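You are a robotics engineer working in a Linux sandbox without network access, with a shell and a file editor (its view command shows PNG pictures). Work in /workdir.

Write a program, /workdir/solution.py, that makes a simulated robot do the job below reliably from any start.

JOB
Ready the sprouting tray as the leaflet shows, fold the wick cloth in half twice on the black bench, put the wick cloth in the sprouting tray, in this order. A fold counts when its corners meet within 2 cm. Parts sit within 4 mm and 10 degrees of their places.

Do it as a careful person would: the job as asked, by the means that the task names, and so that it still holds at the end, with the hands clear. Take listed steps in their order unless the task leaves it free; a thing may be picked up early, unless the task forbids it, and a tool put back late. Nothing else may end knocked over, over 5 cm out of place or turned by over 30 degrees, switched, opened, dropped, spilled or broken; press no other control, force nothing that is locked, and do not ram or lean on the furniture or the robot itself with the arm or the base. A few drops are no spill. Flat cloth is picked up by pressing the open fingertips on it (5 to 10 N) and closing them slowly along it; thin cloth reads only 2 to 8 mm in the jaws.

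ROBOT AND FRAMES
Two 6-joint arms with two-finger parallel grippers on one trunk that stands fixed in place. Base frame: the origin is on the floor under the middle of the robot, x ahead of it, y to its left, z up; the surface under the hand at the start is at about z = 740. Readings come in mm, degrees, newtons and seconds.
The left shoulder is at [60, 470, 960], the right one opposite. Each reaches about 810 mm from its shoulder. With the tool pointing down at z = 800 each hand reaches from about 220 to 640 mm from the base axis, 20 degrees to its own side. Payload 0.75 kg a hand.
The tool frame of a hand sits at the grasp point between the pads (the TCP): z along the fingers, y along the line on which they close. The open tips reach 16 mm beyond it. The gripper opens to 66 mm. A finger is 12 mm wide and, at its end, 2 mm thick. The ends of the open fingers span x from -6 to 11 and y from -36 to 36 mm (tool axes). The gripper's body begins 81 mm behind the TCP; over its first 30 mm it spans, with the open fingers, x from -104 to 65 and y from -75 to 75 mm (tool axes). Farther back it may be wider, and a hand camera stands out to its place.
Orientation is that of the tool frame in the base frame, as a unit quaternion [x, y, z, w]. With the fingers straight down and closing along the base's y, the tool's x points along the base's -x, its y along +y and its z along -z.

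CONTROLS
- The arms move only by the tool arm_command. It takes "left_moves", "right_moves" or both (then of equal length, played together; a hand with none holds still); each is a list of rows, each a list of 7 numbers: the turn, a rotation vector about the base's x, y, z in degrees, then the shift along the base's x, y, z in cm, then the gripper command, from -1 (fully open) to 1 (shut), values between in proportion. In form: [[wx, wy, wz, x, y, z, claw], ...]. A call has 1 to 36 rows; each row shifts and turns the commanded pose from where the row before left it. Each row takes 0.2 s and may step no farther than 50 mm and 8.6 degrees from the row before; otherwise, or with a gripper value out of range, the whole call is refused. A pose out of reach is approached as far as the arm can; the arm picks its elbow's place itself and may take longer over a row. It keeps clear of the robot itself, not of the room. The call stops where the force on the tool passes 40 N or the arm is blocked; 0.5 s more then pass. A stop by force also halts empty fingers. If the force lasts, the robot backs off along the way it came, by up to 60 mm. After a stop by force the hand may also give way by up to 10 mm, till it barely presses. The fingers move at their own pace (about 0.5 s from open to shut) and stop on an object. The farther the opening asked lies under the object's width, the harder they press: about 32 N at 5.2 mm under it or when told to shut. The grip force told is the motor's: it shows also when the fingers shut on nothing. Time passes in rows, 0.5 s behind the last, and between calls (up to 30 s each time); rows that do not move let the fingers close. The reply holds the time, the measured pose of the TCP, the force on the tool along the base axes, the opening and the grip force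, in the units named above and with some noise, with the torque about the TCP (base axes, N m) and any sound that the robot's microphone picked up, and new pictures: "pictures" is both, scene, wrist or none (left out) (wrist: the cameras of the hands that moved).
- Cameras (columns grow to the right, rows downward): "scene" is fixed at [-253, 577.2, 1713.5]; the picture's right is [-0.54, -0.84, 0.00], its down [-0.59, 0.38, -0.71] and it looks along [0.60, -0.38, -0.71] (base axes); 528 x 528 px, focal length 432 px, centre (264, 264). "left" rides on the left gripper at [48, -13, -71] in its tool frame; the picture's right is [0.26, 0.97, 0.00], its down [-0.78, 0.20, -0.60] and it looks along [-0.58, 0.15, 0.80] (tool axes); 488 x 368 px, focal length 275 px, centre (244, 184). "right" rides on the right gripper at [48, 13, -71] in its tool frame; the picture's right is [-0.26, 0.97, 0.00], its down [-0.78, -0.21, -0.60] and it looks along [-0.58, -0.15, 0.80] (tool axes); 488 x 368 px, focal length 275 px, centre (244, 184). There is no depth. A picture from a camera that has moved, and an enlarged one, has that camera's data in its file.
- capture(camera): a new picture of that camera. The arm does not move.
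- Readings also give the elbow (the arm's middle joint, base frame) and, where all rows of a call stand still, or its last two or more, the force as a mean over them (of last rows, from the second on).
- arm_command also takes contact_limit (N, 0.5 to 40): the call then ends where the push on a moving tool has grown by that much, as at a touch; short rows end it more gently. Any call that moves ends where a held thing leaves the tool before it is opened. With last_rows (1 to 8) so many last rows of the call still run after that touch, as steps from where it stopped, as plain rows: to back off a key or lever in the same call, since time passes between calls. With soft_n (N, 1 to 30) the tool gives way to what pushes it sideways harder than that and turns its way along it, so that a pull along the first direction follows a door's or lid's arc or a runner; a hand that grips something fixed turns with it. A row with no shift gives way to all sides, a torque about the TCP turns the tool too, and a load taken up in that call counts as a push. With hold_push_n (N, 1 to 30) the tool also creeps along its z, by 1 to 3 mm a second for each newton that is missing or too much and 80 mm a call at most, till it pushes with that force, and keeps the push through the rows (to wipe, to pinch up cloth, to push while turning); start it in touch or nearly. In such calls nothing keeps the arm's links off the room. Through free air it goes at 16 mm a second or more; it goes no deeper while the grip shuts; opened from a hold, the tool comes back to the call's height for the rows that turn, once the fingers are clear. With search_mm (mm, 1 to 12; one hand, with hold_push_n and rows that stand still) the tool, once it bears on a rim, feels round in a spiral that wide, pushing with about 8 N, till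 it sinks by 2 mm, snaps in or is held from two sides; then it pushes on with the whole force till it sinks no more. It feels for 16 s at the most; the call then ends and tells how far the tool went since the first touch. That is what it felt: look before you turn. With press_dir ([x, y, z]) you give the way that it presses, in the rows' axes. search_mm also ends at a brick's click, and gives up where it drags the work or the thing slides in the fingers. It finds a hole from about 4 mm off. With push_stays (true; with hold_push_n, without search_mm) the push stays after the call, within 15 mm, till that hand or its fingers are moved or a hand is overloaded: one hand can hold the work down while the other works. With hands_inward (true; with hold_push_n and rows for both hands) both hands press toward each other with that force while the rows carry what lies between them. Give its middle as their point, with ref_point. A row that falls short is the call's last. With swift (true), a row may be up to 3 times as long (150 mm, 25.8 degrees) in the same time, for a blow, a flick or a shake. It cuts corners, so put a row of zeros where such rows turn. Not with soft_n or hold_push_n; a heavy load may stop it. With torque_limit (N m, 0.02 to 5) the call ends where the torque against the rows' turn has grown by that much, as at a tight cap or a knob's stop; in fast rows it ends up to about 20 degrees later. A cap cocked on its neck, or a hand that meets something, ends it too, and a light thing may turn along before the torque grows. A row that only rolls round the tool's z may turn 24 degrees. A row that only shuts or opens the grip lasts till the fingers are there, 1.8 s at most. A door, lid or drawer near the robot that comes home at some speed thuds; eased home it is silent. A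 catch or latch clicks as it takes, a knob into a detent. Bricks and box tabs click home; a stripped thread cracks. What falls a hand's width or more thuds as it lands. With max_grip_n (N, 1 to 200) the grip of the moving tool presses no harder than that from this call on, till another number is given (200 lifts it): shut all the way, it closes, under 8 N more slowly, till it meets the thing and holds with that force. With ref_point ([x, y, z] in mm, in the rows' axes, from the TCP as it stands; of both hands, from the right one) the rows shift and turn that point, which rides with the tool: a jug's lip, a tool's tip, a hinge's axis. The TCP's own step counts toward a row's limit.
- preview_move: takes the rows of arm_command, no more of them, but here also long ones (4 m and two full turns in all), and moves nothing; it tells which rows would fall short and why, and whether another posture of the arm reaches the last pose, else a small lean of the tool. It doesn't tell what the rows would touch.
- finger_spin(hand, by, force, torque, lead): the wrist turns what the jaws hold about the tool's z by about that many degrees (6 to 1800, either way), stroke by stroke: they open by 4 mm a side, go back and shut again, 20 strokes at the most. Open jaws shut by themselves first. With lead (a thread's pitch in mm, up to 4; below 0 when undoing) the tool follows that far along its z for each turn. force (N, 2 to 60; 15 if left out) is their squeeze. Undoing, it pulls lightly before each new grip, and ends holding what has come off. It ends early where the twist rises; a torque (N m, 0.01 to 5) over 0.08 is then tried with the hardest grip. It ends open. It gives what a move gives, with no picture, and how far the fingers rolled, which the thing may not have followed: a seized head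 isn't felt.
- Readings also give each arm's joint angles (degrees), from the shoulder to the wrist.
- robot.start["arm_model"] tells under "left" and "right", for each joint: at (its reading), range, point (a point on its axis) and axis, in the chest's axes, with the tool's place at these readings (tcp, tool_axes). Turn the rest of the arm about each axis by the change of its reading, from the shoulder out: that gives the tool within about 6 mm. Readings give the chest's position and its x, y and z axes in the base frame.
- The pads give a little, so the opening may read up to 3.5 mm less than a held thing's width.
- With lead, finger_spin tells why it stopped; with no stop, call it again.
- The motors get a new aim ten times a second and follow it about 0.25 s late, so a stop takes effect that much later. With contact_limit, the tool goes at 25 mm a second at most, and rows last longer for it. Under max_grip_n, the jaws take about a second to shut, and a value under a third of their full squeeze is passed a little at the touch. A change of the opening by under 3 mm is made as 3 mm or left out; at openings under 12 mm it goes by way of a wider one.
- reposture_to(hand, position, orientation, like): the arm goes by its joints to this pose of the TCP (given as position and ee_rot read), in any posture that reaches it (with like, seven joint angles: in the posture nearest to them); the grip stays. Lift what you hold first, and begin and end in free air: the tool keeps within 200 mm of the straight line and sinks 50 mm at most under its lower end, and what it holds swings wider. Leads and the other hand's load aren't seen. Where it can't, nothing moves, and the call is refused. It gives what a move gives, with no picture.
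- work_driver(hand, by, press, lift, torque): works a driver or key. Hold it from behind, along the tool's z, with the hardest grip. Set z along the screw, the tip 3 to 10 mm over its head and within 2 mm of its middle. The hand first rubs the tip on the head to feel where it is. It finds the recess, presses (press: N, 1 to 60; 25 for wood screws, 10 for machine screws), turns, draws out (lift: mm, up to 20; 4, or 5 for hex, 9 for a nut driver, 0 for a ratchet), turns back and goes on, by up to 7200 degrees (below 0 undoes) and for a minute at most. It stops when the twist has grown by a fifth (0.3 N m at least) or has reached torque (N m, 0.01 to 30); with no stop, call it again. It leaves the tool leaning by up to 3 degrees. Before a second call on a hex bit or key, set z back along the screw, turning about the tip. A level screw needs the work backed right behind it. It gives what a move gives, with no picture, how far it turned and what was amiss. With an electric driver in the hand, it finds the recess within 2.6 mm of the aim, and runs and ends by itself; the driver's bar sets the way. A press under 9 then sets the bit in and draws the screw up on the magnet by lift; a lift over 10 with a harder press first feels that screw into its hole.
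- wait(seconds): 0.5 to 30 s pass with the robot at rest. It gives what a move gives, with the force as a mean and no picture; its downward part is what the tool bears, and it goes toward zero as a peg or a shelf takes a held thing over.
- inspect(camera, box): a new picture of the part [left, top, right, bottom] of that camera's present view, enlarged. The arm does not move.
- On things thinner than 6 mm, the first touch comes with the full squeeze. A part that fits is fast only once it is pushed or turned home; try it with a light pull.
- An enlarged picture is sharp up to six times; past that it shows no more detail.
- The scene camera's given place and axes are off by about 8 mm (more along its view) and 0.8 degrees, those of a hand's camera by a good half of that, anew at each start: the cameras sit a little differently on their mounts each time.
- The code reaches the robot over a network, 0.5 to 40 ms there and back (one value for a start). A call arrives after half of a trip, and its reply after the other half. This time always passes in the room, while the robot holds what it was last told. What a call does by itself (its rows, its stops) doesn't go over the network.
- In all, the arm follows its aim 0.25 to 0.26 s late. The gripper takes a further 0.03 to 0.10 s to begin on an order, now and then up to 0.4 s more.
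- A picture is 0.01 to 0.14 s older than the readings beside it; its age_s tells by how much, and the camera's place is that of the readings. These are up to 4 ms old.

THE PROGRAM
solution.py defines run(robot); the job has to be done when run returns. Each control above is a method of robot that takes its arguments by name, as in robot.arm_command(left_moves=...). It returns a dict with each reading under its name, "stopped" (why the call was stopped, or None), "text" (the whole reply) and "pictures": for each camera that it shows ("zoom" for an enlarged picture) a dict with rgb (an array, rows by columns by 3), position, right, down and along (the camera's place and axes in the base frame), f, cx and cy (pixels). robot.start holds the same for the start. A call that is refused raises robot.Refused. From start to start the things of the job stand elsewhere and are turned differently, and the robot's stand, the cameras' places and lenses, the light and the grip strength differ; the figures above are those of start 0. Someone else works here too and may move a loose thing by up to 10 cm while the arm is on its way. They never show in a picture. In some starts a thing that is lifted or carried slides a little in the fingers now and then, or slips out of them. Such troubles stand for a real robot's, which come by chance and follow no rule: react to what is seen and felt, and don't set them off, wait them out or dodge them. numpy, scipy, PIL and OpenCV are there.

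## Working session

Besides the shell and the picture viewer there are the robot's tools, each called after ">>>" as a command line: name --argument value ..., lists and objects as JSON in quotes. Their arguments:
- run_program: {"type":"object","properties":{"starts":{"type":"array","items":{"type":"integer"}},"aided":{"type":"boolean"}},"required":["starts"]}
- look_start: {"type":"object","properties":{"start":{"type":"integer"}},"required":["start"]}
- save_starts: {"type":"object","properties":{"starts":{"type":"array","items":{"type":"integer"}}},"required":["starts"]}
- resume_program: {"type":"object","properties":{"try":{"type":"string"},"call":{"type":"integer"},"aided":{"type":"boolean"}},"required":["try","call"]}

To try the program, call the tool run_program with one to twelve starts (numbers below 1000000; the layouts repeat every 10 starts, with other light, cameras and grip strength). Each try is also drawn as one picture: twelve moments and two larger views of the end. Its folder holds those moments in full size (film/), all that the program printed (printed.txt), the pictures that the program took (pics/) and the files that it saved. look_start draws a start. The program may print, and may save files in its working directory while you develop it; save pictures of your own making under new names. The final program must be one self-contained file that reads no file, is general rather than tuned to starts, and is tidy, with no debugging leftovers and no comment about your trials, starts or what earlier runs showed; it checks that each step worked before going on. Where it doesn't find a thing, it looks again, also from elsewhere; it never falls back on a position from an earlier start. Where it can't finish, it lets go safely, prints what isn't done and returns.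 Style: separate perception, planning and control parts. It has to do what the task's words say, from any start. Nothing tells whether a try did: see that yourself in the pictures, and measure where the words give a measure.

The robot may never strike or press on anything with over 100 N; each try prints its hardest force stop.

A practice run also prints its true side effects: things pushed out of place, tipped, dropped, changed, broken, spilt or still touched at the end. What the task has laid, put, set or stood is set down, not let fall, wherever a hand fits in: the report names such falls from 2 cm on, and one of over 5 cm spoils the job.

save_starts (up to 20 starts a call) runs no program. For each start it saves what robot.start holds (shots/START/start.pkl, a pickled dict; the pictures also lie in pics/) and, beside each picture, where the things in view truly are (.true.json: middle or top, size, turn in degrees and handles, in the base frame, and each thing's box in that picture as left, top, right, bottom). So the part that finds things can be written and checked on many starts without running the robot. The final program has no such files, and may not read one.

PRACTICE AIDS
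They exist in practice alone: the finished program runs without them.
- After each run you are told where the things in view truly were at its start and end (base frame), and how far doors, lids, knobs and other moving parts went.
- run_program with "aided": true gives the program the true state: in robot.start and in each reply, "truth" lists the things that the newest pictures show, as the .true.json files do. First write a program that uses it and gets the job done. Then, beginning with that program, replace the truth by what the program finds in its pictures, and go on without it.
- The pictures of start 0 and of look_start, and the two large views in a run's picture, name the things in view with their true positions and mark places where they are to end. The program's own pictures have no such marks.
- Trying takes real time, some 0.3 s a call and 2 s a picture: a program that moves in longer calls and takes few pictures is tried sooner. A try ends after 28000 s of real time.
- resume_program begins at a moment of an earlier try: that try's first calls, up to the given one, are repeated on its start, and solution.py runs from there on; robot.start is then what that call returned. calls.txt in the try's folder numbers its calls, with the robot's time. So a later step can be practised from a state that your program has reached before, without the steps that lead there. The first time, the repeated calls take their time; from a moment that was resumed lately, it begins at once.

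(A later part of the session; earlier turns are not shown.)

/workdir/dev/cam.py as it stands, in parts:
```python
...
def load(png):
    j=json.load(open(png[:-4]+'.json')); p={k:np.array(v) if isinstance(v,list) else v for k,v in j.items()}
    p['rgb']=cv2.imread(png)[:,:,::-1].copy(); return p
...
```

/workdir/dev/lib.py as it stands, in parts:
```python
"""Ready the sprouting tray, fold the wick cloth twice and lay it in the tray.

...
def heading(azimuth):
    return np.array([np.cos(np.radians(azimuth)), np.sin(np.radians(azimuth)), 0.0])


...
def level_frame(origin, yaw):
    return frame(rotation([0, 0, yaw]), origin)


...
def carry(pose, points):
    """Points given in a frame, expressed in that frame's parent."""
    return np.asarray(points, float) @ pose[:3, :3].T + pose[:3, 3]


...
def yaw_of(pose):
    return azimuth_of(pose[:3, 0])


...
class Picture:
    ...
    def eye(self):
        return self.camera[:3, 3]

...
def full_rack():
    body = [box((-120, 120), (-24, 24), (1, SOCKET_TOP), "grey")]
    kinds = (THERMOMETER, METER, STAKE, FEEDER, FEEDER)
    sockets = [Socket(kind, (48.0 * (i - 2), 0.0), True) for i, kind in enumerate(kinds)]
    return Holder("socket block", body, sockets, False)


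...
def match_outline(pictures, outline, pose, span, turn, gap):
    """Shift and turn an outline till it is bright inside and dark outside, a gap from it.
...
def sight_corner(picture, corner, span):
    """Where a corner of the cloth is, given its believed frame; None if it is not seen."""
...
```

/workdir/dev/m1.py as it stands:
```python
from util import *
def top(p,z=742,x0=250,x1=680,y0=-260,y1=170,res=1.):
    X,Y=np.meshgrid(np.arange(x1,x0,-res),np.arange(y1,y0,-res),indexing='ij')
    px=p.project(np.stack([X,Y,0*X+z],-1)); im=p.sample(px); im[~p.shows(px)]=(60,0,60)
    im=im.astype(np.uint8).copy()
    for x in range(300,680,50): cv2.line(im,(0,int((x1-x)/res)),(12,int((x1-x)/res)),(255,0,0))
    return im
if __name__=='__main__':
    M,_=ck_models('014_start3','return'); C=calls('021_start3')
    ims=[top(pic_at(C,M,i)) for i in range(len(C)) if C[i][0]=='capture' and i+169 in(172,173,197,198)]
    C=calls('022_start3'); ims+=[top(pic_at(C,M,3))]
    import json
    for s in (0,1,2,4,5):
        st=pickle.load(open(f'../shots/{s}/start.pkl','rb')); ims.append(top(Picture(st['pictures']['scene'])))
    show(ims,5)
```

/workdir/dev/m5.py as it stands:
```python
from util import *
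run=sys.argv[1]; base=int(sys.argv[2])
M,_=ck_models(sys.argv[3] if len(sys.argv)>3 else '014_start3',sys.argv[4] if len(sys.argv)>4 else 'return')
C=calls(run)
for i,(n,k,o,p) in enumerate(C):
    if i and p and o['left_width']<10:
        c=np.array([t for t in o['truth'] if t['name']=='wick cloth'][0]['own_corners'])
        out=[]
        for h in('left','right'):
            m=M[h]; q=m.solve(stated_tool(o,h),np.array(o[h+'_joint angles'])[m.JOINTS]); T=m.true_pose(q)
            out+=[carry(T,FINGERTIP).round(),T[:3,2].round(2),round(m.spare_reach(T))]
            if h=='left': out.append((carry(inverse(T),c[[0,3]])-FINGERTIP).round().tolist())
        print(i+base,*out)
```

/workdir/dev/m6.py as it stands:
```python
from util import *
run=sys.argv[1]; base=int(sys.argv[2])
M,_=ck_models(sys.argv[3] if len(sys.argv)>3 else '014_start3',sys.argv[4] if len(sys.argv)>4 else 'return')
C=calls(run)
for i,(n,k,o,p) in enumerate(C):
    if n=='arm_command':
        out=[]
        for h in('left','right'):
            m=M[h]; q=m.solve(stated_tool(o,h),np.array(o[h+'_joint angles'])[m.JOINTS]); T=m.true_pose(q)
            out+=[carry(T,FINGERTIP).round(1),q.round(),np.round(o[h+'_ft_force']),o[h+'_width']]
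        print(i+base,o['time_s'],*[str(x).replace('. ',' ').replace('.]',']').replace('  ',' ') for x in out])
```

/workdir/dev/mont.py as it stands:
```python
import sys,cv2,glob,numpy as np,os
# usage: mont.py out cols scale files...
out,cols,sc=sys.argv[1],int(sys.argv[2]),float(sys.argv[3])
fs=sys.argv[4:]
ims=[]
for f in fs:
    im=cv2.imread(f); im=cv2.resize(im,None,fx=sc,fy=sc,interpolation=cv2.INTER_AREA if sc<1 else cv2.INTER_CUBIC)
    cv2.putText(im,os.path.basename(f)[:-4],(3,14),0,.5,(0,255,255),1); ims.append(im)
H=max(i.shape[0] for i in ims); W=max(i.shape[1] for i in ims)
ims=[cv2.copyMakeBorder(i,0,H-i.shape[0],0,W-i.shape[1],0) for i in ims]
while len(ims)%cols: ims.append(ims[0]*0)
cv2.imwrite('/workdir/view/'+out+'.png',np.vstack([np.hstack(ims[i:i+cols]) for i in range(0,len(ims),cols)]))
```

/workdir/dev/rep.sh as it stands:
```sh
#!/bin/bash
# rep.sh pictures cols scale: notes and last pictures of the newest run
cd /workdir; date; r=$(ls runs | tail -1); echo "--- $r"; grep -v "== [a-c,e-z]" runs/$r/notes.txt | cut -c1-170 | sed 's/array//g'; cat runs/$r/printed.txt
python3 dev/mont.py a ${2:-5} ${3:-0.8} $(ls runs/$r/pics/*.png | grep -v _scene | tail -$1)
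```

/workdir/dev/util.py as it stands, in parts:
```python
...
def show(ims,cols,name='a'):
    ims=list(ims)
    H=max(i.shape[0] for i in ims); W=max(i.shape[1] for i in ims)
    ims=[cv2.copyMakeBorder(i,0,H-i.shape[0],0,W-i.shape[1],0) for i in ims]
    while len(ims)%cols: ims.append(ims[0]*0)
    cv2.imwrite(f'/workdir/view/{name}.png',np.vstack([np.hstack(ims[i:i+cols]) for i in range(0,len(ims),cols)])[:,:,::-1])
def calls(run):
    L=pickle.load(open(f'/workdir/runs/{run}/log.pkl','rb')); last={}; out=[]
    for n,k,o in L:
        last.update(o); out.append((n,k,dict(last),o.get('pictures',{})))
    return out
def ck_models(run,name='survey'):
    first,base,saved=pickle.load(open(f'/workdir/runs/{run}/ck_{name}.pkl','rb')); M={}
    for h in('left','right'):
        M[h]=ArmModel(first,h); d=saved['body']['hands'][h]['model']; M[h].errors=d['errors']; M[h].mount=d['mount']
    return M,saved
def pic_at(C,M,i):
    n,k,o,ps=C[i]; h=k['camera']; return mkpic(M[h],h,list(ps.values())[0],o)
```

```bash
cd /workdir; dev/rep.sh 12 4 0.8; cd dev; python3 m5.py 054_start3 169 | tail -7; python3 m6.py 054_start3 169 | tail -5
```

```text
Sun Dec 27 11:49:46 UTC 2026
--- 054_start3
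[171 238s]    TRUE [[322,93,741],[333,-206,741],[637,-202,741],[626,100,741]] top 743 open 1.00 spread 432
[171 238s] bench edge 270.00
[174 242s] cloth [482.8 -55.6 741.5] 2.21 1.00
[174 242s]   corner -1 1.00 [325.   90.4 741.5] [323.6  96.6 741.5]
[174 242s]   corner 1 1.00 [628.8 102.2 741.5] [630.  105.7 741.5]
[174 242s]   corner -1 -1.00 [ 336.8 -213.4  741.5] [ 333.3 -203.9  741.5]
[174 242s]   corner 1 -1.00 [ 640.6 -201.6  741.5] [ 637.9 -198.2  741.5]
[174 242s]   skew [ 4.9 10.3]
[174 242s]   hem [479.   95.6 741.5]
[174 242s]   hem [ 483.7 -206.9  741.5]
[179 258s] pinched left [ 1.7  0.9 -1.5  0.1 -0.3  0.2] 1.60 [-4.1  3.7 11.8]
[179 258s] pinched right [-0.3  0.2 -1.2  0.2  0.1 -0.3] 2.00 [-3.2 -1.2 11. ]
[182 268s]    TRUE [[240,51,760],[543,50,753],[549,57,762],[248,60,761]] top 908 open 0.09 spread 309
[184 272s]    TRUE [[240,13,737],[543,7,741],[548,5,741],[247,17,739]] top 757 open 0.51 spread 308
[188 277s]    TRUE [[238,17,736],[540,19,741],[544,18,741],[244,20,738]] top 755 open 0.53 spread 306
[189 277s] halved [397.8 -47.  741.5] -1.00 1.00
[190 277s] == done first 
[192 285s]   corner -1 1.00 [247.1  28.6 741.5] [240.5  24.3 741.5]
[192 285s]   edge 269.00 [287.   25.6 741.5]
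[193 285s]   lean 42.00 3.00
[194 285s]   corner -1 -1.00 [ 244.5 -117.3  741.5] [ 251.1 -120.6  741.5]
[194 285s]   edge 266.50 [ 284.5 -115.6  741.5]
[195 285s]    text: right hand would fall short: row 1 (row 1: the arm would meet the robot's body; short by 7.0 mm and 1.0 degrees; no clear posture reaches the last pos
[196 285s]   lean 42.00 0.00
[197 288s] beside [-2.5 -1.3 -2.7  0.2  0.2 -0.4] [-1.6  3.6  5. ]
[197 288s] beside [ 2.2 -0.1 -0.3 -0.2  0.1 -0.2] [-1.9 -3.1  4.1]
[198 291s] at [ 0.5  0.4 -0.6  0.3 -0.4 -0.5] [-2.8  6.3  4.1]
[199 291s] at [-0.1 -2.1 -1.  -0.3 -0.3 -0.1] [-1.4 -3.9  1.9]
[201 292s] closed 1.60
[202 292s]    TRUE [[237,4,751],[523,20,741],[528,20,741],[244,10,758]] top 762 open 0.50 spread 291
[202 292s] closed 2.00
[204 299s] swing [ 0.1 -0.6 -2.9] [-1.2  1.6 -4. ]
[205 299s]    TRUE [[384,-6,872],[523,20,741],[528,20,742],[387,8,866]] top 872 open 0.31 spread 146
[206 305s] swing [-0.7 -2.3 -6.7] [-5.2  4.5 -8.1]
[207 305s]    TRUE [[508,-14,830],[521,22,741],[525,22,742],[496,0,832]] top 836 open 0.25 spread 40
[208 305s]   far corner [544.4  20.3 741.5] [528.8  26.5 741.5]
[209 305s]   far corner [ 555.  -120.9  741.5] None
[210 307s] swing [ 1.5 -0.2 -5.6] [-9.5  9.8 -5.4]
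[211 307s]    TRUE [[521,-6,770],[520,22,741],[525,24,742],[508,7,771]] top 781 open 0.25 spread 30
[211 307s] placed [ 1.5 -0.2 -5.6  2.5  0.7 -0.3] [-9.8  5.9  3.8]
[211 307s] placed [-9.5  9.8 -5.4 -1.7  1.3  1.7] [-10.6  -3.1   4.3]
[215 318s]    TRUE [[538,23,747],[521,23,741],[526,25,742],[528,23,750]] top 781 open 0.27 spread 17
[216 318s] quartered [468.9 -51.5 741.5] 4.00 0.83
[217 318s] == done second 
202 [250.  -2. 740.] [ 0.05 -0.67 -0.74] 171 [[12.0, -3.0, -13.0], [5.0, -3.0, -22.0]] [245. -96. 742.] [ 0.    0.67 -0.74] 196
203 [250.  -2. 740.] [ 0.05 -0.67 -0.74] 171 [[12.0, -3.0, -13.0], [5.0, -3.0, -22.0]] [245. -96. 742.] [ 0.    0.67 -0.74] 196
205 [390. -11. 857.] [ 0.02 -0.87 -0.5 ] 156 [[11.0, 5.0, -12.0], [-1.0, 3.0, -21.0]] [400. -92. 858.] [ 0.01  0.87 -0.49] 202
207 [504. -14. 814.] [-0.02 -0.61 -0.8 ] 34 [[9.0, 6.0, -13.0], [-7.0, 4.0, -23.0]] [524. -91. 815.] [-0.03  0.62 -0.79] 74
208 [504. -14. 814.] [-0.02 -0.61 -0.8 ] 34 [[9.0, 6.0, -13.0], [-7.0, 4.0, -23.0]] [524. -91. 815.] [-0.03  0.62 -0.79] 74
209 [504. -14. 814.] [-0.02 -0.61 -0.8 ] 34 [[9.0, 6.0, -13.0], [-7.0, 4.0, -23.0]] [524. -91. 815.] [-0.03  0.62 -0.79] 74
211 [516.  -6. 754.] [-0.01 -0.61 -0.79] 19 [[9.0, 6.0, -13.0], [-7.0, 3.0, -22.0]] [547. -80. 757.] [-0.04  0.62 -0.78] 35
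206 304.8 [503.7 -14.2 814.1] [ 38 56 52 38 54 167] [-10  7  2] 1.6 [523.6 -91.1 815.2] [ 28 47 70 43 55 147] [-9 -3 2] 1.6
210 307.1 [515.7 -6.3 754 ] [ 37 63 50 41 51 167] [-10  6  4] 1.6 [547.3 -80.2 756.7] [ 27 59 58 43 55 151] [-11 -3  4] 1.6
212 314.0 [515.6 -6.2 754.1] [ 37 63 50 41 51 167] [-8 7 3] 14.0 [557.7 -91.9 753.5] [ 26 60 58 43 55 152] [1 1 2] 14.0
213 316.8 [514.5 39.5 793.4] [ 34 54 60 39 54 166] [12 -8 -5] 14.0 [ 554.8 -137.4 791.9] [ 22 52 64 40 60 151] [11 5 -5] 14.0
214 318.2 [511.8 32.4 872.9] [ 35 46 59 35 58 154] [ 4 -3 -5] 66.0 [ 514.5 -127  875.4] [ 26 36 77 38 58 138] [11 5 -2] 66.0
```

View /workdir/view/a.png

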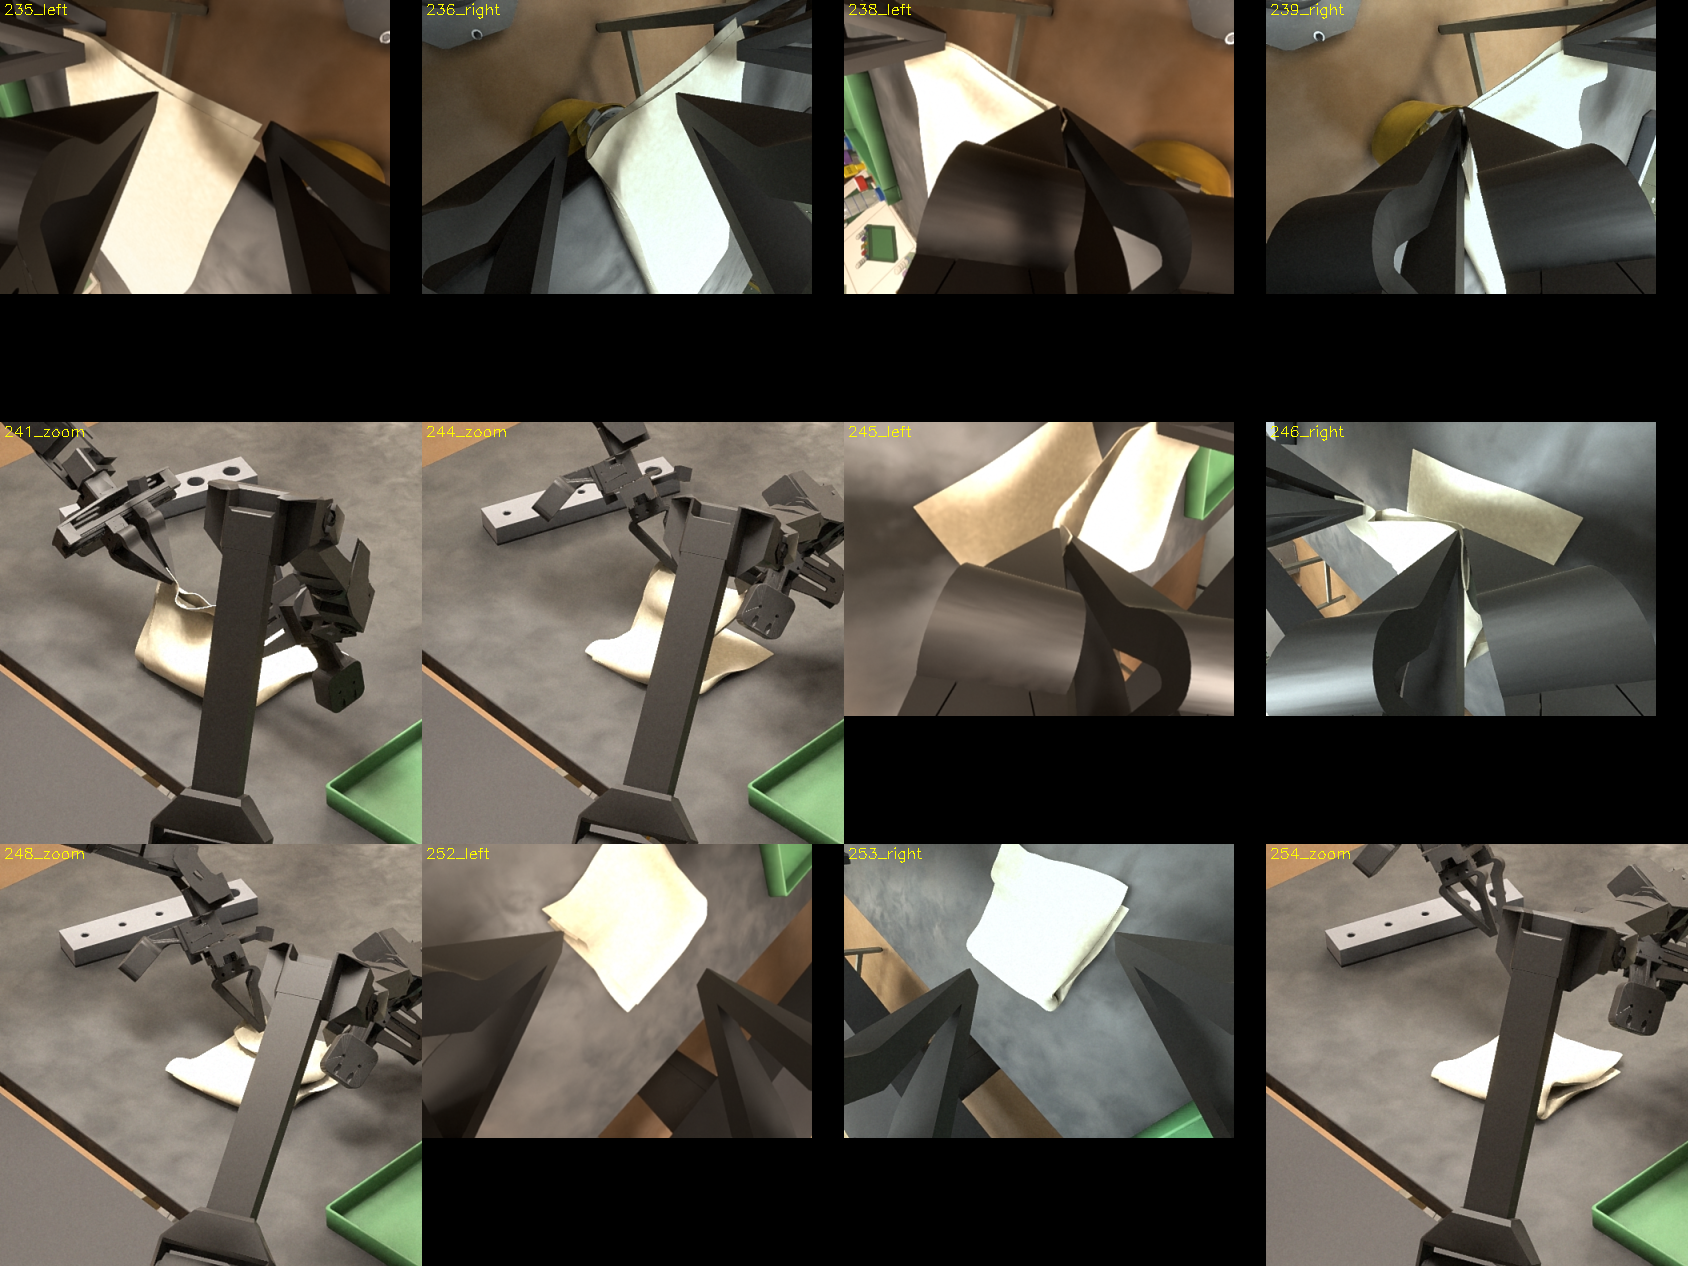

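```bash
cd /workdir/dev; cat > m3.py <<'E'
from m1 import *
import json,glob
M,_=ck_models('014_start3','return')
C=calls('054_start3'); p=pic_at(C,M,209-169)
print(sight_corner(p,level_frame([555,-121,741.5],134),25),sight_corner(p,level_frame([535,-121,741.5],134),25))
legs, steps = np.array([heading(45), heading(-45)]), np.arange(4.0, 44.0, 2.0)
outline = ((legs[:, None] * steps[:, None]).reshape(-1, 3), np.repeat(legs[::-1], len(steps), 0))
r=match_outline([p],outline,level_frame([555,-121,741.5],134),25,14,2.5); print(r[0][:3,3],yaw_of(r[0]),r[1:])
show([top(p,741.5,440,620,-200,60,.5),top(pic_at(C,M,208-169),741.5,440,620,-200,60,.5)],2)
for s in range(10):
    T={}
    for f in glob.glob(f'/workdir/shots/{s}/pics/*.true.json')+glob.glob(f'/workdir/shots/{s+10}/pics/*.true.json'):
        for t in json.load(open(f))['things']:
            if 'centre' in t: T[t['name']]=t
    t=T['sprouting tray']; P=level_frame(t['centre'],t['yaw']+90); r=T.get('socket block'); 
    R=level_frame(r['centre'],r['yaw']+90) if r else np.eye(4)
    print(s,t['centre'][:2],t['yaw']+90,'feeder',carry(P,[110,92,0])[:2].round(),'rim',carry(P,[[-131,110,0],[131,110,0]])[:,:2].round().tolist(),'rack',carry(R,[[-120,-24,0],[120,-24,0]])[:,:2].round().tolist(),T.get('leaflet',{}).get('centre'))
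E
python3 m3.py
```

```text
None None
[ 540.71 -121.    741.5 ] 142.4 (array([1, 1, 1, 1, 0, 0, 0, 0, 0, 0, 0, 0, 0, 0, 0, 0, 0, 0, 0, 0, 1, 1, 1, 1, 1, 1, 1, 1, 1, 1, 1, 1, 1, 1, 1, 1, 1, 1, 1, 1]), array([1, 1, 1, 1, 0, 0, 0, 0, 0, 0, 0, 0, 0, 0, 0, 0, 0, 0, 0, 0, 1, 1, 1, 1, 1, 1, 1, 1, 1, 1, 1, 1, 1, 1, 1, 1, 1, 1, 1, 1]))
0 [499.0, -375.0] 7.0 feeder [ 597. -270.] rim [[356.0, -282.0], [616.0, -250.0]] rack [[-120.0, -24.0], [120.0, -24.0]] [811.0, -233.0, 873.0]
1 [538.0, -418.0] 17.0 feeder [ 616. -298.] rim [[381.0, -351.0], [631.0, -275.0]] rack [[-120.0, -24.0], [120.0, -24.0]] [821.0, -281.0, 873.0]
2 [506.0, -405.0] -11.0 feeder [ 632. -336.] rim [[398.0, -272.0], [656.0, -322.0]] rack [[391.0, 200.0], [631.0, 196.0]] [778.0, -296.0, 873.0]
3 [488.0, -394.0] 3.0 feeder [ 593. -296.] rim [[351.0, -291.0], [613.0, -277.0]] rack [[-120.0, -24.0], [120.0, -24.0]] [820.0, -319.0, 873.0]
4 [512.0, -419.0] -1.0 feeder [ 624. -329.] rim [[383.0, -307.0], [645.0, -311.0]] rack [[402.0, 217.0], [641.0, 196.0]] None
5 [539.0, -443.0] 20.0 feeder [ 611. -319.] rim [[378.0, -384.0], [624.0, -295.0]] rack [[494.0, 202.0], [724.0, 272.0]] [827.0, -175.0, 873.0]
6 [531.0, -383.0] 11.0 feeder [ 621. -272.] rim [[381.0, -300.0], [639.0, -250.0]] rack [[-120.0, -24.0], [120.0, -24.0]] None
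7 [566.0, -389.0] 5.0 feeder [ 668. -288.] rim [[426.0, -291.0], [687.0, -268.0]] rack [[-120.0, -24.0], [120.0, -24.0]] [829.0, -257.0, 873.0]
8 [460.0, -405.0] 12.0 feeder [ 548. -292.] rim [[309.0, -325.0], [565.0, -270.0]] rack [[-120.0, -24.0], [120.0, -24.0]] [765.0, -194.0, 873.0]
9 [493.0, -405.0] 21.0 feeder [ 563. -280.] rim [[331.0, -349.0], [576.0, -255.0]] rack [[493.0, 236.0], [725.0, 174.0]] [774.0, -319.0, 873.0]
```

View /workdir/view/a.png

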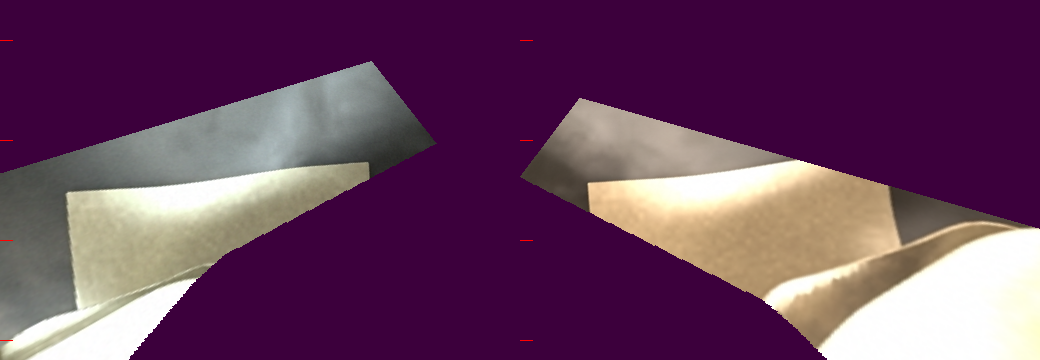

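```bash
cd /workdir; wc -l src/*.py dev/debug.py dev/cfg.py; cat src/00_geometry.py src/10_model.py src/50_control.py
```

```text
  108 src/00_geometry.py
  125 src/10_model.py
  328 src/20_vision.py
  192 src/30_things.py
  120 src/40_cloth.py
  216 src/50_control.py
   74 src/60_plan.py
  233 src/70_parts.py
  233 src/80_cloth.py
   51 src/90_run.py
   77 dev/debug.py
    1 dev/cfg.py
 1758 total
"""Ready the sprouting tray, fold the wick cloth twice and lay it in the tray.

Lengths are in mm, angles in degrees, poses are 4x4 matrices in the base frame.
The file has five parts: geometry, the robot's model, perception, control, and
the planning and steps of the job.
"""
from dataclasses import dataclass, field

import cv2
import numpy as np
from scipy.ndimage import gaussian_filter1d
from scipy.optimize import least_squares
from scipy.spatial.transform import Rotation
from scipy.stats import theilslopes


class Trouble(Exception):
    """A step could not be done."""


# ============================================================================
# Geometry
# ============================================================================

BENCH_Z = 740.0
UP = np.array([0.0, 0.0, 1.0])


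def unit(v):
    v = np.asarray(v, float)
    return v / np.maximum(np.linalg.norm(v, axis=-1, keepdims=True), 1e-12)


def wrap(angle):
    return (angle + 180.0) % 360.0 - 180.0


def heading(azimuth):
    return np.array([np.cos(np.radians(azimuth)), np.sin(np.radians(azimuth)), 0.0])


def azimuth_of(v):
    return float(np.degrees(np.arctan2(v[1], v[0])))


def angle_between(a, b):
    return float(np.degrees(np.arccos(np.clip(unit(a) @ unit(b), -1.0, 1.0))))


def rotation(vector):
    """Rotation matrix of a rotation vector given in degrees."""
    return cv2.Rodrigues(np.radians(np.asarray(vector, float)))[0]


def rotation_vector(matrix):
    return Rotation.from_matrix(matrix).as_rotvec(degrees=True)


def frame(axes=None, origin=(0.0, 0.0, 0.0)):
    pose = np.eye(4)
    if axes is not None:
        pose[:3, :3] = axes
    pose[:3, 3] = origin
    return pose


def level_frame(origin, yaw):
    return frame(rotation([0, 0, yaw]), origin)


def inverse(pose):
    return frame(pose[:3, :3].T, -pose[:3, :3].T @ pose[:3, 3])


def carry(pose, points):
    """Points given in a frame, expressed in that frame's parent."""
    return np.asarray(points, float) @ pose[:3, :3].T + pose[:3, 3]


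def shifted(pose, shift):
    return frame(pose[:3, :3], pose[:3, 3] + shift)


def nudged(pose, step):
    """The pose shifted by step[:3] and turned about its origin by step[3:]."""
    return frame(rotation(step[3:]) @ pose[:3, :3], pose[:3, 3] + step[:3])


def turned(pose, vector, pivot):
    turn = rotation(vector)
    return frame(turn, pivot - turn @ pivot) @ pose


def difference(pose, base):
    """The step that nudges base into pose."""
    return np.r_[pose[:3, 3] - base[:3, 3], rotation_vector(pose[:3, :3] @ base[:3, :3].T)]


def yaw_of(pose):
    return azimuth_of(pose[:3, 0])


def tool_pose(point, azimuth, tilt):
    """Fingers down, leaning by tilt toward the azimuth, and closing across it."""
    axes = rotation([0, 0, azimuth]) @ rotation([0, -tilt, 0]) @ np.diag([-1.0, 1.0, -1.0])
    return frame(axes, point)


# ============================================================================
# The robot's model: kinematics and the errors of its readings
# ============================================================================

FULL_OPENING = 66.0
FINGERTIP = np.array([3.0, 0.0, 15.5])      # middle of the fingers' end, tool frame
PAD = np.array([2.0, 0.0, 5.0])             # where the pads bear on a part


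class ArmModel:
    """Tells where a hand and its camera truly are, given what the motors read."""

    JOINTS = [0, 1, 3, 4, 5, 6]
    OFFSET_SPREAD = np.array([0.7, 2.0, 2.0, 2.5, 3.0, 2.5])
    BEND_SPREAD = np.array([1.0, 1.0])
    MOUNT_TURN_SPREAD = 0.3

    def __init__(self, start, side):
        data = start["arm_model"][side]
        chest = np.array(start["chest position"], float)
        self.home = np.array(data["at"], float)[self.JOINTS]
        self.limits = np.array(data["range"], float)[self.JOINTS]
        self.points = np.array(data["point"], float)[self.JOINTS] + chest
        self.axes = unit(np.array(data["axis"], float)[self.JOINTS])
        axes = Rotation.from_matrix(np.array(data["tool_axes"]).T).as_matrix()
        self.tool = frame(axes, data["tcp"] + chest)
        self.shoulder = self.points[1]
        self.hand_length = np.linalg.norm(self.tool[:3, 3] - self.points[4])
        upper = self.points[2] - self.shoulder
        self.upper_length = np.linalg.norm(upper)
        self.fore_length = np.linalg.norm(self.points[4] - self.points[2])
        self.least_rise = np.radians(90.0 - angle_between(upper, UP) - (self.limits[1, 1] - self.home[1]))
        self.errors = np.zeros(8)
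        self.mount = np.eye(4)

    def forward(self, joints, with_jacobian=False):
        pose, axes, points = np.eye(4), [], []
        for axis, point, angle in zip(self.axes, self.points, joints - self.home):
            axes.append(pose[:3, :3] @ axis)
            points.append(carry(pose, point))
            turn = rotation(axis * angle)
            pose = pose @ frame(turn, point - turn @ point)
        pose = pose @ self.tool
        if not with_jacobian:
            return pose
        linear = np.radians(np.cross(axes, pose[:3, 3] - points))
        return pose, np.vstack([linear.T, np.transpose(axes)])

    def solve(self, pose, joints):
        """The joint angles for a pose, in the posture nearest to the given one."""
        weights = np.array([1.0, 1.0, 1.0, 3.0, 3.0, 3.0])
        joints = np.array(joints, float)
        for _ in range(60):
            now, jacobian = self.forward(joints, True)
            miss = difference(pose, now) * weights
            if np.abs(miss).max() < 0.01:
                break
            jacobian = jacobian * weights[:, None]
            step = np.linalg.solve(jacobian.T @ jacobian + 0.01 * np.eye(6), jacobian.T @ miss)
            joints += step * min(1.0, 12.0 / np.abs(step).max())
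        return joints

    def refined(self, joints, pose):
        """Joint angles that agree best with their own rounded readings and with the tool's."""
        now, jacobian = self.forward(joints, True)
        weights = np.array([0.5, 0.5, 0.5, 0.7, 0.7, 0.7])
        jacobian = jacobian * weights[:, None]
        return joints + np.linalg.solve(jacobian.T @ jacobian + np.eye(6), jacobian.T @ (difference(pose, now) * weights))

    def joint_errors(self, joints, errors):
        """Fixed offsets, and the bend of shoulder and elbow under their weight."""
        upper = np.sin(np.radians(joints[1] + 11.0))
        fore = np.sin(np.radians(joints[1] + joints[2]))
        bend = np.zeros(6)
        bend[1] = errors[6] * (0.6 * upper + 0.4 * fore)
        bend[2] = errors[7] * fore
        return errors[:6] + bend

    def true_pose(self, joints, errors=None):
        errors = self.errors if errors is None else errors
        return self.forward(joints + self.joint_errors(joints, errors))

    def reading_for(self, pose, joints):
        """The joint readings at which the tool truly has this pose."""
        true = self.solve(pose, joints + self.joint_errors(joints, self.errors))
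        for _ in range(2):
            joints = true - self.joint_errors(joints, self.errors)
        return joints

    def spare_reach(self, pose):
        """How much farther the arm could stretch with the tool in this pose."""
        wrist = pose[:3, 3] - self.hand_length * pose[:3, 2] - self.shoulder
        out = np.hypot(*wrist[:2])
        rise = max(np.arctan2(wrist[2], out), self.least_rise)
        return self.fore_length - np.hypot(out - self.upper_length * np.cos(rise),
                                           wrist[2] - self.upper_length * np.sin(rise))

    def calibrate(self, sightings):
        """Fit the errors to sightings of one thing that stands still on the bench.

        Returns the thing's pose and the worst remaining misfit, in standard deviations.
        """
        play = np.diag(np.array([0.8, 0.8, 0.8, 0.2, 0.2, 0.2]) ** 2)
        whiten = [np.linalg.cholesky(np.linalg.inv(s.covariance + play)).T for s in sightings]
        seen = [inverse(s.picture.camera) @ s.pose for s in sightings]
        last = sightings[-1].pose
        spread = np.r_[self.OFFSET_SPREAD, self.BEND_SPREAD, [self.MOUNT_TURN_SPREAD] * 3]

        def turned_mount(x):
            return frame(rotation(x[8:11]), FINGERTIP) @ frame(None, -FINGERTIP) @ self.mount

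        def thing(x):
            return level_frame([last[0, 3] + x[11], last[1, 3] + x[12], BENCH_Z], yaw_of(last) + x[13])

        def misfit(x):
            mount, place = turned_mount(x), thing(x)
            parts = [w @ difference(self.true_pose(s.picture.joints, x[:8]) @ mount @ relative, place)
                     for s, relative, w in zip(sightings, seen, whiten)]
            return np.concatenate(parts + [x[:11] / spread])

        best = least_squares(misfit, np.r_[self.errors, np.zeros(6)], loss="soft_l1", f_scale=2.0)
        self.errors, self.mount = best.x[:8], turned_mount(best.x)
        return thing(best.x), float(np.abs(best.fun).max())


# ============================================================================
# Control: moving the hands
# ============================================================================

PLAY = np.array([0.27, 0.72, 0.38, 0.15, 0.18, 0.1])     # a joint's lag behind its command, by friction
STIFFNESS = np.array([0.75, 4.0, 3.5, 0.18, 0.65, 0.18])  # N m per degree
FAST, STEADY, SLOW = 38.0, 18.0, 6.0                      # mm per row
SHUT = 0.0


def spaced(routes, speed):
    """Poses, one for each row, along routes that are travelled together with a gentle start and stop."""
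    def length(a, b):
        step = difference(b, a)
        return max(np.linalg.norm(step[:3]), 5.5 * np.linalg.norm(step[3:]), 1e-3)

    legs = np.max([[length(a, b) for a, b in zip(route, route[1:])] for route in routes], 0)
    marks = np.r_[0.0, np.cumsum(legs)]
    count = int(np.ceil(marks[-1] / speed)) + (marks[-1] > 0.6 * speed) + (marks[-1] > 3 * speed)
    pace = np.minimum(np.minimum(np.arange(count) + 0.7, count - 0.5 - np.arange(count)) / 2.0, 1.0)
    rows = [[] for _ in routes]
    for done in np.cumsum(pace) / pace.sum() * marks[-1]:
        leg = min(np.searchsorted(marks, done) - 1, len(legs) - 1)
        for route, poses in zip(routes, rows):
            poses.append(nudged(route[leg], difference(route[leg + 1], route[leg]) * (done - marks[leg]) / legs[leg]))
    return rows


class Hand:
    """One arm with its gripper and camera. All its poses are true ones, not readings."""

    def __init__(self, body, side):
        self.body, self.side = body, side
        self.sign = 1.0 if side == "left" else -1.0
        self.model = ArmModel(body.robot.start, side)
        self.slack = np.zeros(6)      # where in the friction's play each joint's command lies
        self.sag = np.zeros(6)        # what is added to the commands to bear the load
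        self.strain = np.zeros(6)     # how far the commands lie beyond something that the hand presses on
        self.load = 0.0
        self.aperture = FULL_OPENING
        self.read(body.robot.start)

    def read(self, reply):
        rough = np.array(reply[self.side + "_joint angles"], float)[ArmModel.JOINTS]
        joints = self.model.refined(rough, stated_tool(reply, self.side))
        if self.strain.any():
            self.strain = self.strain - (joints - self.joints)
        self.joints = joints
        self.opening = float(reply[self.side + "_width"])
        self.force = np.array(reply[self.side + "_ft_force"], float)

    @property
    def pose(self):
        return self.model.true_pose(self.joints)

    @property
    def tip(self):
        return carry(self.pose, FINGERTIP)

    def commands(self, poses):
        """Joint commands, from the present one on, that overcome friction and load along the poses."""
        joints, slack = self.joints, self.slack
        commands = [joints + slack + self.sag + self.strain]
        for pose in poses:
            previous, joints = joints, self.model.reading_for(pose, joints)
            slack = np.clip(slack + 8.0 * (joints - previous), -PLAY, PLAY)
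            lever = np.degrees(self.model.forward(joints, True)[1][2]) / 1000.0
            self.sag = self.load * lever / STIFFNESS
            commands.append(joints + slack + self.sag)
        self.slack = slack
        return commands

    def can_follow(self, *poses):
        """Whether the robot would go through the poses, which it does not where it would come too near itself."""
        joints = [self.joints]
        for pose in poses:
            joints.append(self.model.reading_for(pose, joints[-1]))
        aims = [self.model.forward(each) for each in joints]
        rows = [self.body.row(difference(b, a), self.aperture) for a, b in zip(aims, aims[1:])]
        return "fall short" not in self.body.robot.preview_move(**{self.side + "_moves": rows})["text"]

    def picture(self, data):
        picture = Picture(data, self.pose @ self.model.mount)
        picture.tool, picture.joints = self.pose, self.joints
        picture.hide_fingers(self.opening)
        return picture

    def look(self, window=None):
        """A new picture; with a window (left, top, right, bottom) an enlarged one."""
        if window is None:
            return self.picture(self.body.call("capture", camera=self.side)["pictures"][self.side])
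        box = [int(edge) for edge in window]
        return self.picture(self.body.call("inspect", camera=self.side, box=box)["pictures"]["zoom"])

    def move(self, *poses, speed=FAST, **options):
        return self.body.move({self: poses}, speed, **options)

    def shift(self, vector, speed=STEADY, **options):
        return self.move(shifted(self.pose, vector), speed=speed, **options)

    def set_opening(self, opening, rows=1):
        self.body.set_openings({self: opening}, rows)

    def settle(self, pose, point=FINGERTIP, level=1.8, height=2.5):
        """Bring a point that rides with the tool to where it is in the pose; the wrist does the last of it."""
        goal = carry(pose, point)
        for attempt in range(6):
            now = self.pose
            miss = goal - carry(now, point)
            askew = np.linalg.norm(difference(pose, now)[3:])
            lenience = 1.0 + 0.15 * attempt
            if abs(miss[2]) > height * lenience or np.linalg.norm(miss[:2]) > 4.0 or askew > 2.0 * lenience:
                stopped = self.move(pose, speed=STEADY)
            elif np.linalg.norm(miss[:2]) > level * lenience:
                wrist = now[:3, 3] - self.model.hand_length * now[:3, 2]
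                lever = carry(now, point) - wrist
                step = np.r_[miss[:2], -(miss[:2] @ lever[:2]) / lever[2]]
                turn = np.degrees(np.cross(lever, step)) / (lever @ lever)
                stopped = self.move(turned(now, turn, wrist), speed=STEADY)
            else:
                return True
            if stopped:
                break
        return False


class Body:
    """Both hands, and the calls to the robot."""

    def __init__(self, robot):
        self.robot = robot
        self.hands = {side: Hand(self, side) for side in ("left", "right")}

    def call(self, control, **arguments):
        reply = getattr(self.robot, control)(**arguments)
        for hand in self.hands.values():
            if hand.side + "_position" in reply:
                hand.read(reply)
        return reply

    def move(self, routes, speed=FAST, **options):
        """Move hands together through their poses. Returns why the move was stopped, or None."""
        tracks = spaced([[hand.pose, *poses] for hand, poses in routes.items()], speed)
        return self.follow(dict(zip(routes, tracks)), **options)

    def follow(self, tracks, pressing=False, opening=None, **options):
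        """Move hands together through poses that lie a row apart, in free air or pressing on something.

        If an opening is given, the fingers go to it on the way.
        """
        before = {hand: (hand.joints, hand.slack) for hand in tracks}
        steps, goals = {}, {}
        for hand, poses in tracks.items():
            commands = hand.commands(poses)
            goals[hand] = commands[-1] - hand.slack - hand.sag
            aims = [hand.model.forward(joints) for joints in commands]
            steps[hand] = np.array([difference(b, a) for a, b in zip(aims, aims[1:])])
        pieces = np.max([np.maximum(np.linalg.norm(s[:, :3], axis=1) / 49.0, np.linalg.norm(s[:, 3:], axis=1) / 8.4)
                         for s in steps.values()], 0).astype(int) + 1
        rows = {}
        for hand, some in steps.items():
            widths = np.linspace(hand.aperture, hand.aperture if opening is None else opening, pieces.sum() + 1)
            rows[hand] = list(map(self.row, np.repeat(some / pieces[:, None], pieces, 0), widths[1:]))
            hand.aperture = widths[-1]
        stopped = self.send(rows, **options)
        for hand, (joints, slack) in before.items():
            moved = hand.joints - joints
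            short = np.zeros(6) if stopped else goals[hand] - hand.joints
            hand.strain = short * pressing
            stuck = (np.abs(moved) < 0.08) & (not pressing)
            hand.slack = np.where(stuck, np.clip(hand.slack + short, -0.85 * PLAY, 0.85 * PLAY), hand.slack)
        return stopped

    def set_openings(self, openings, count=1):
        rows = {hand: [self.row(np.zeros(6), width) for width in np.linspace(hand.aperture, opening, count + 1)[1:]]
                for hand, opening in openings.items()}
        for hand, opening in openings.items():
            hand.aperture = opening
        self.send(rows)
        if any(opening == SHUT and hand.opening > 60 for hand, opening in openings.items()):
            self.call("wait", seconds=0.5)

    def pinch(self, hands, push):
        """Press the open fingertips on what is under them and close them slowly along it."""
        for _ in range(3):
            for hand in hands:
                hand.load = -push
            self.follow({hand: [hand.pose] * 2 for hand in hands}, pressing=True)
            count = max(int((max(hand.opening for hand in hands) - 14.0) / 7.0) + 1, 1)
            rows = {}
            for hand in hands:
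                widths = np.linspace(hand.opening, min(hand.opening, 14.0), count + 1)[1:]
                rows[hand] = [self.row(np.zeros(6), width) for width in (*widths, SHUT)]
            stopped = self.send(rows)
            for hand in hands:
                hand.load, hand.aperture = 0.0, max(hand.opening, 12.0) if stopped else SHUT
            if not stopped:
                return

    def send(self, rows, **options):
        for first in range(0, len(next(iter(rows.values()))), 36):
            moves = {hand.side + "_moves": some[first:first + 36] for hand, some in rows.items()}
            reply = self.call("arm_command", **moves, **options)
            stopped = reply["stopped"] or ("out of reach" if "out of reach" in reply["text"] else None)
            if stopped:
                for hand in rows:
                    hand.slack, hand.sag, hand.strain = np.zeros((3, 6))
                return stopped
        return None

    @staticmethod
    def row(step, opening):
        claw = np.clip(1.0 - 2.0 * opening / FULL_OPENING, -1.0, 1.0)
        return [float(value) for value in (*step[3:], *(step[:3] / 10.0), claw)]
```

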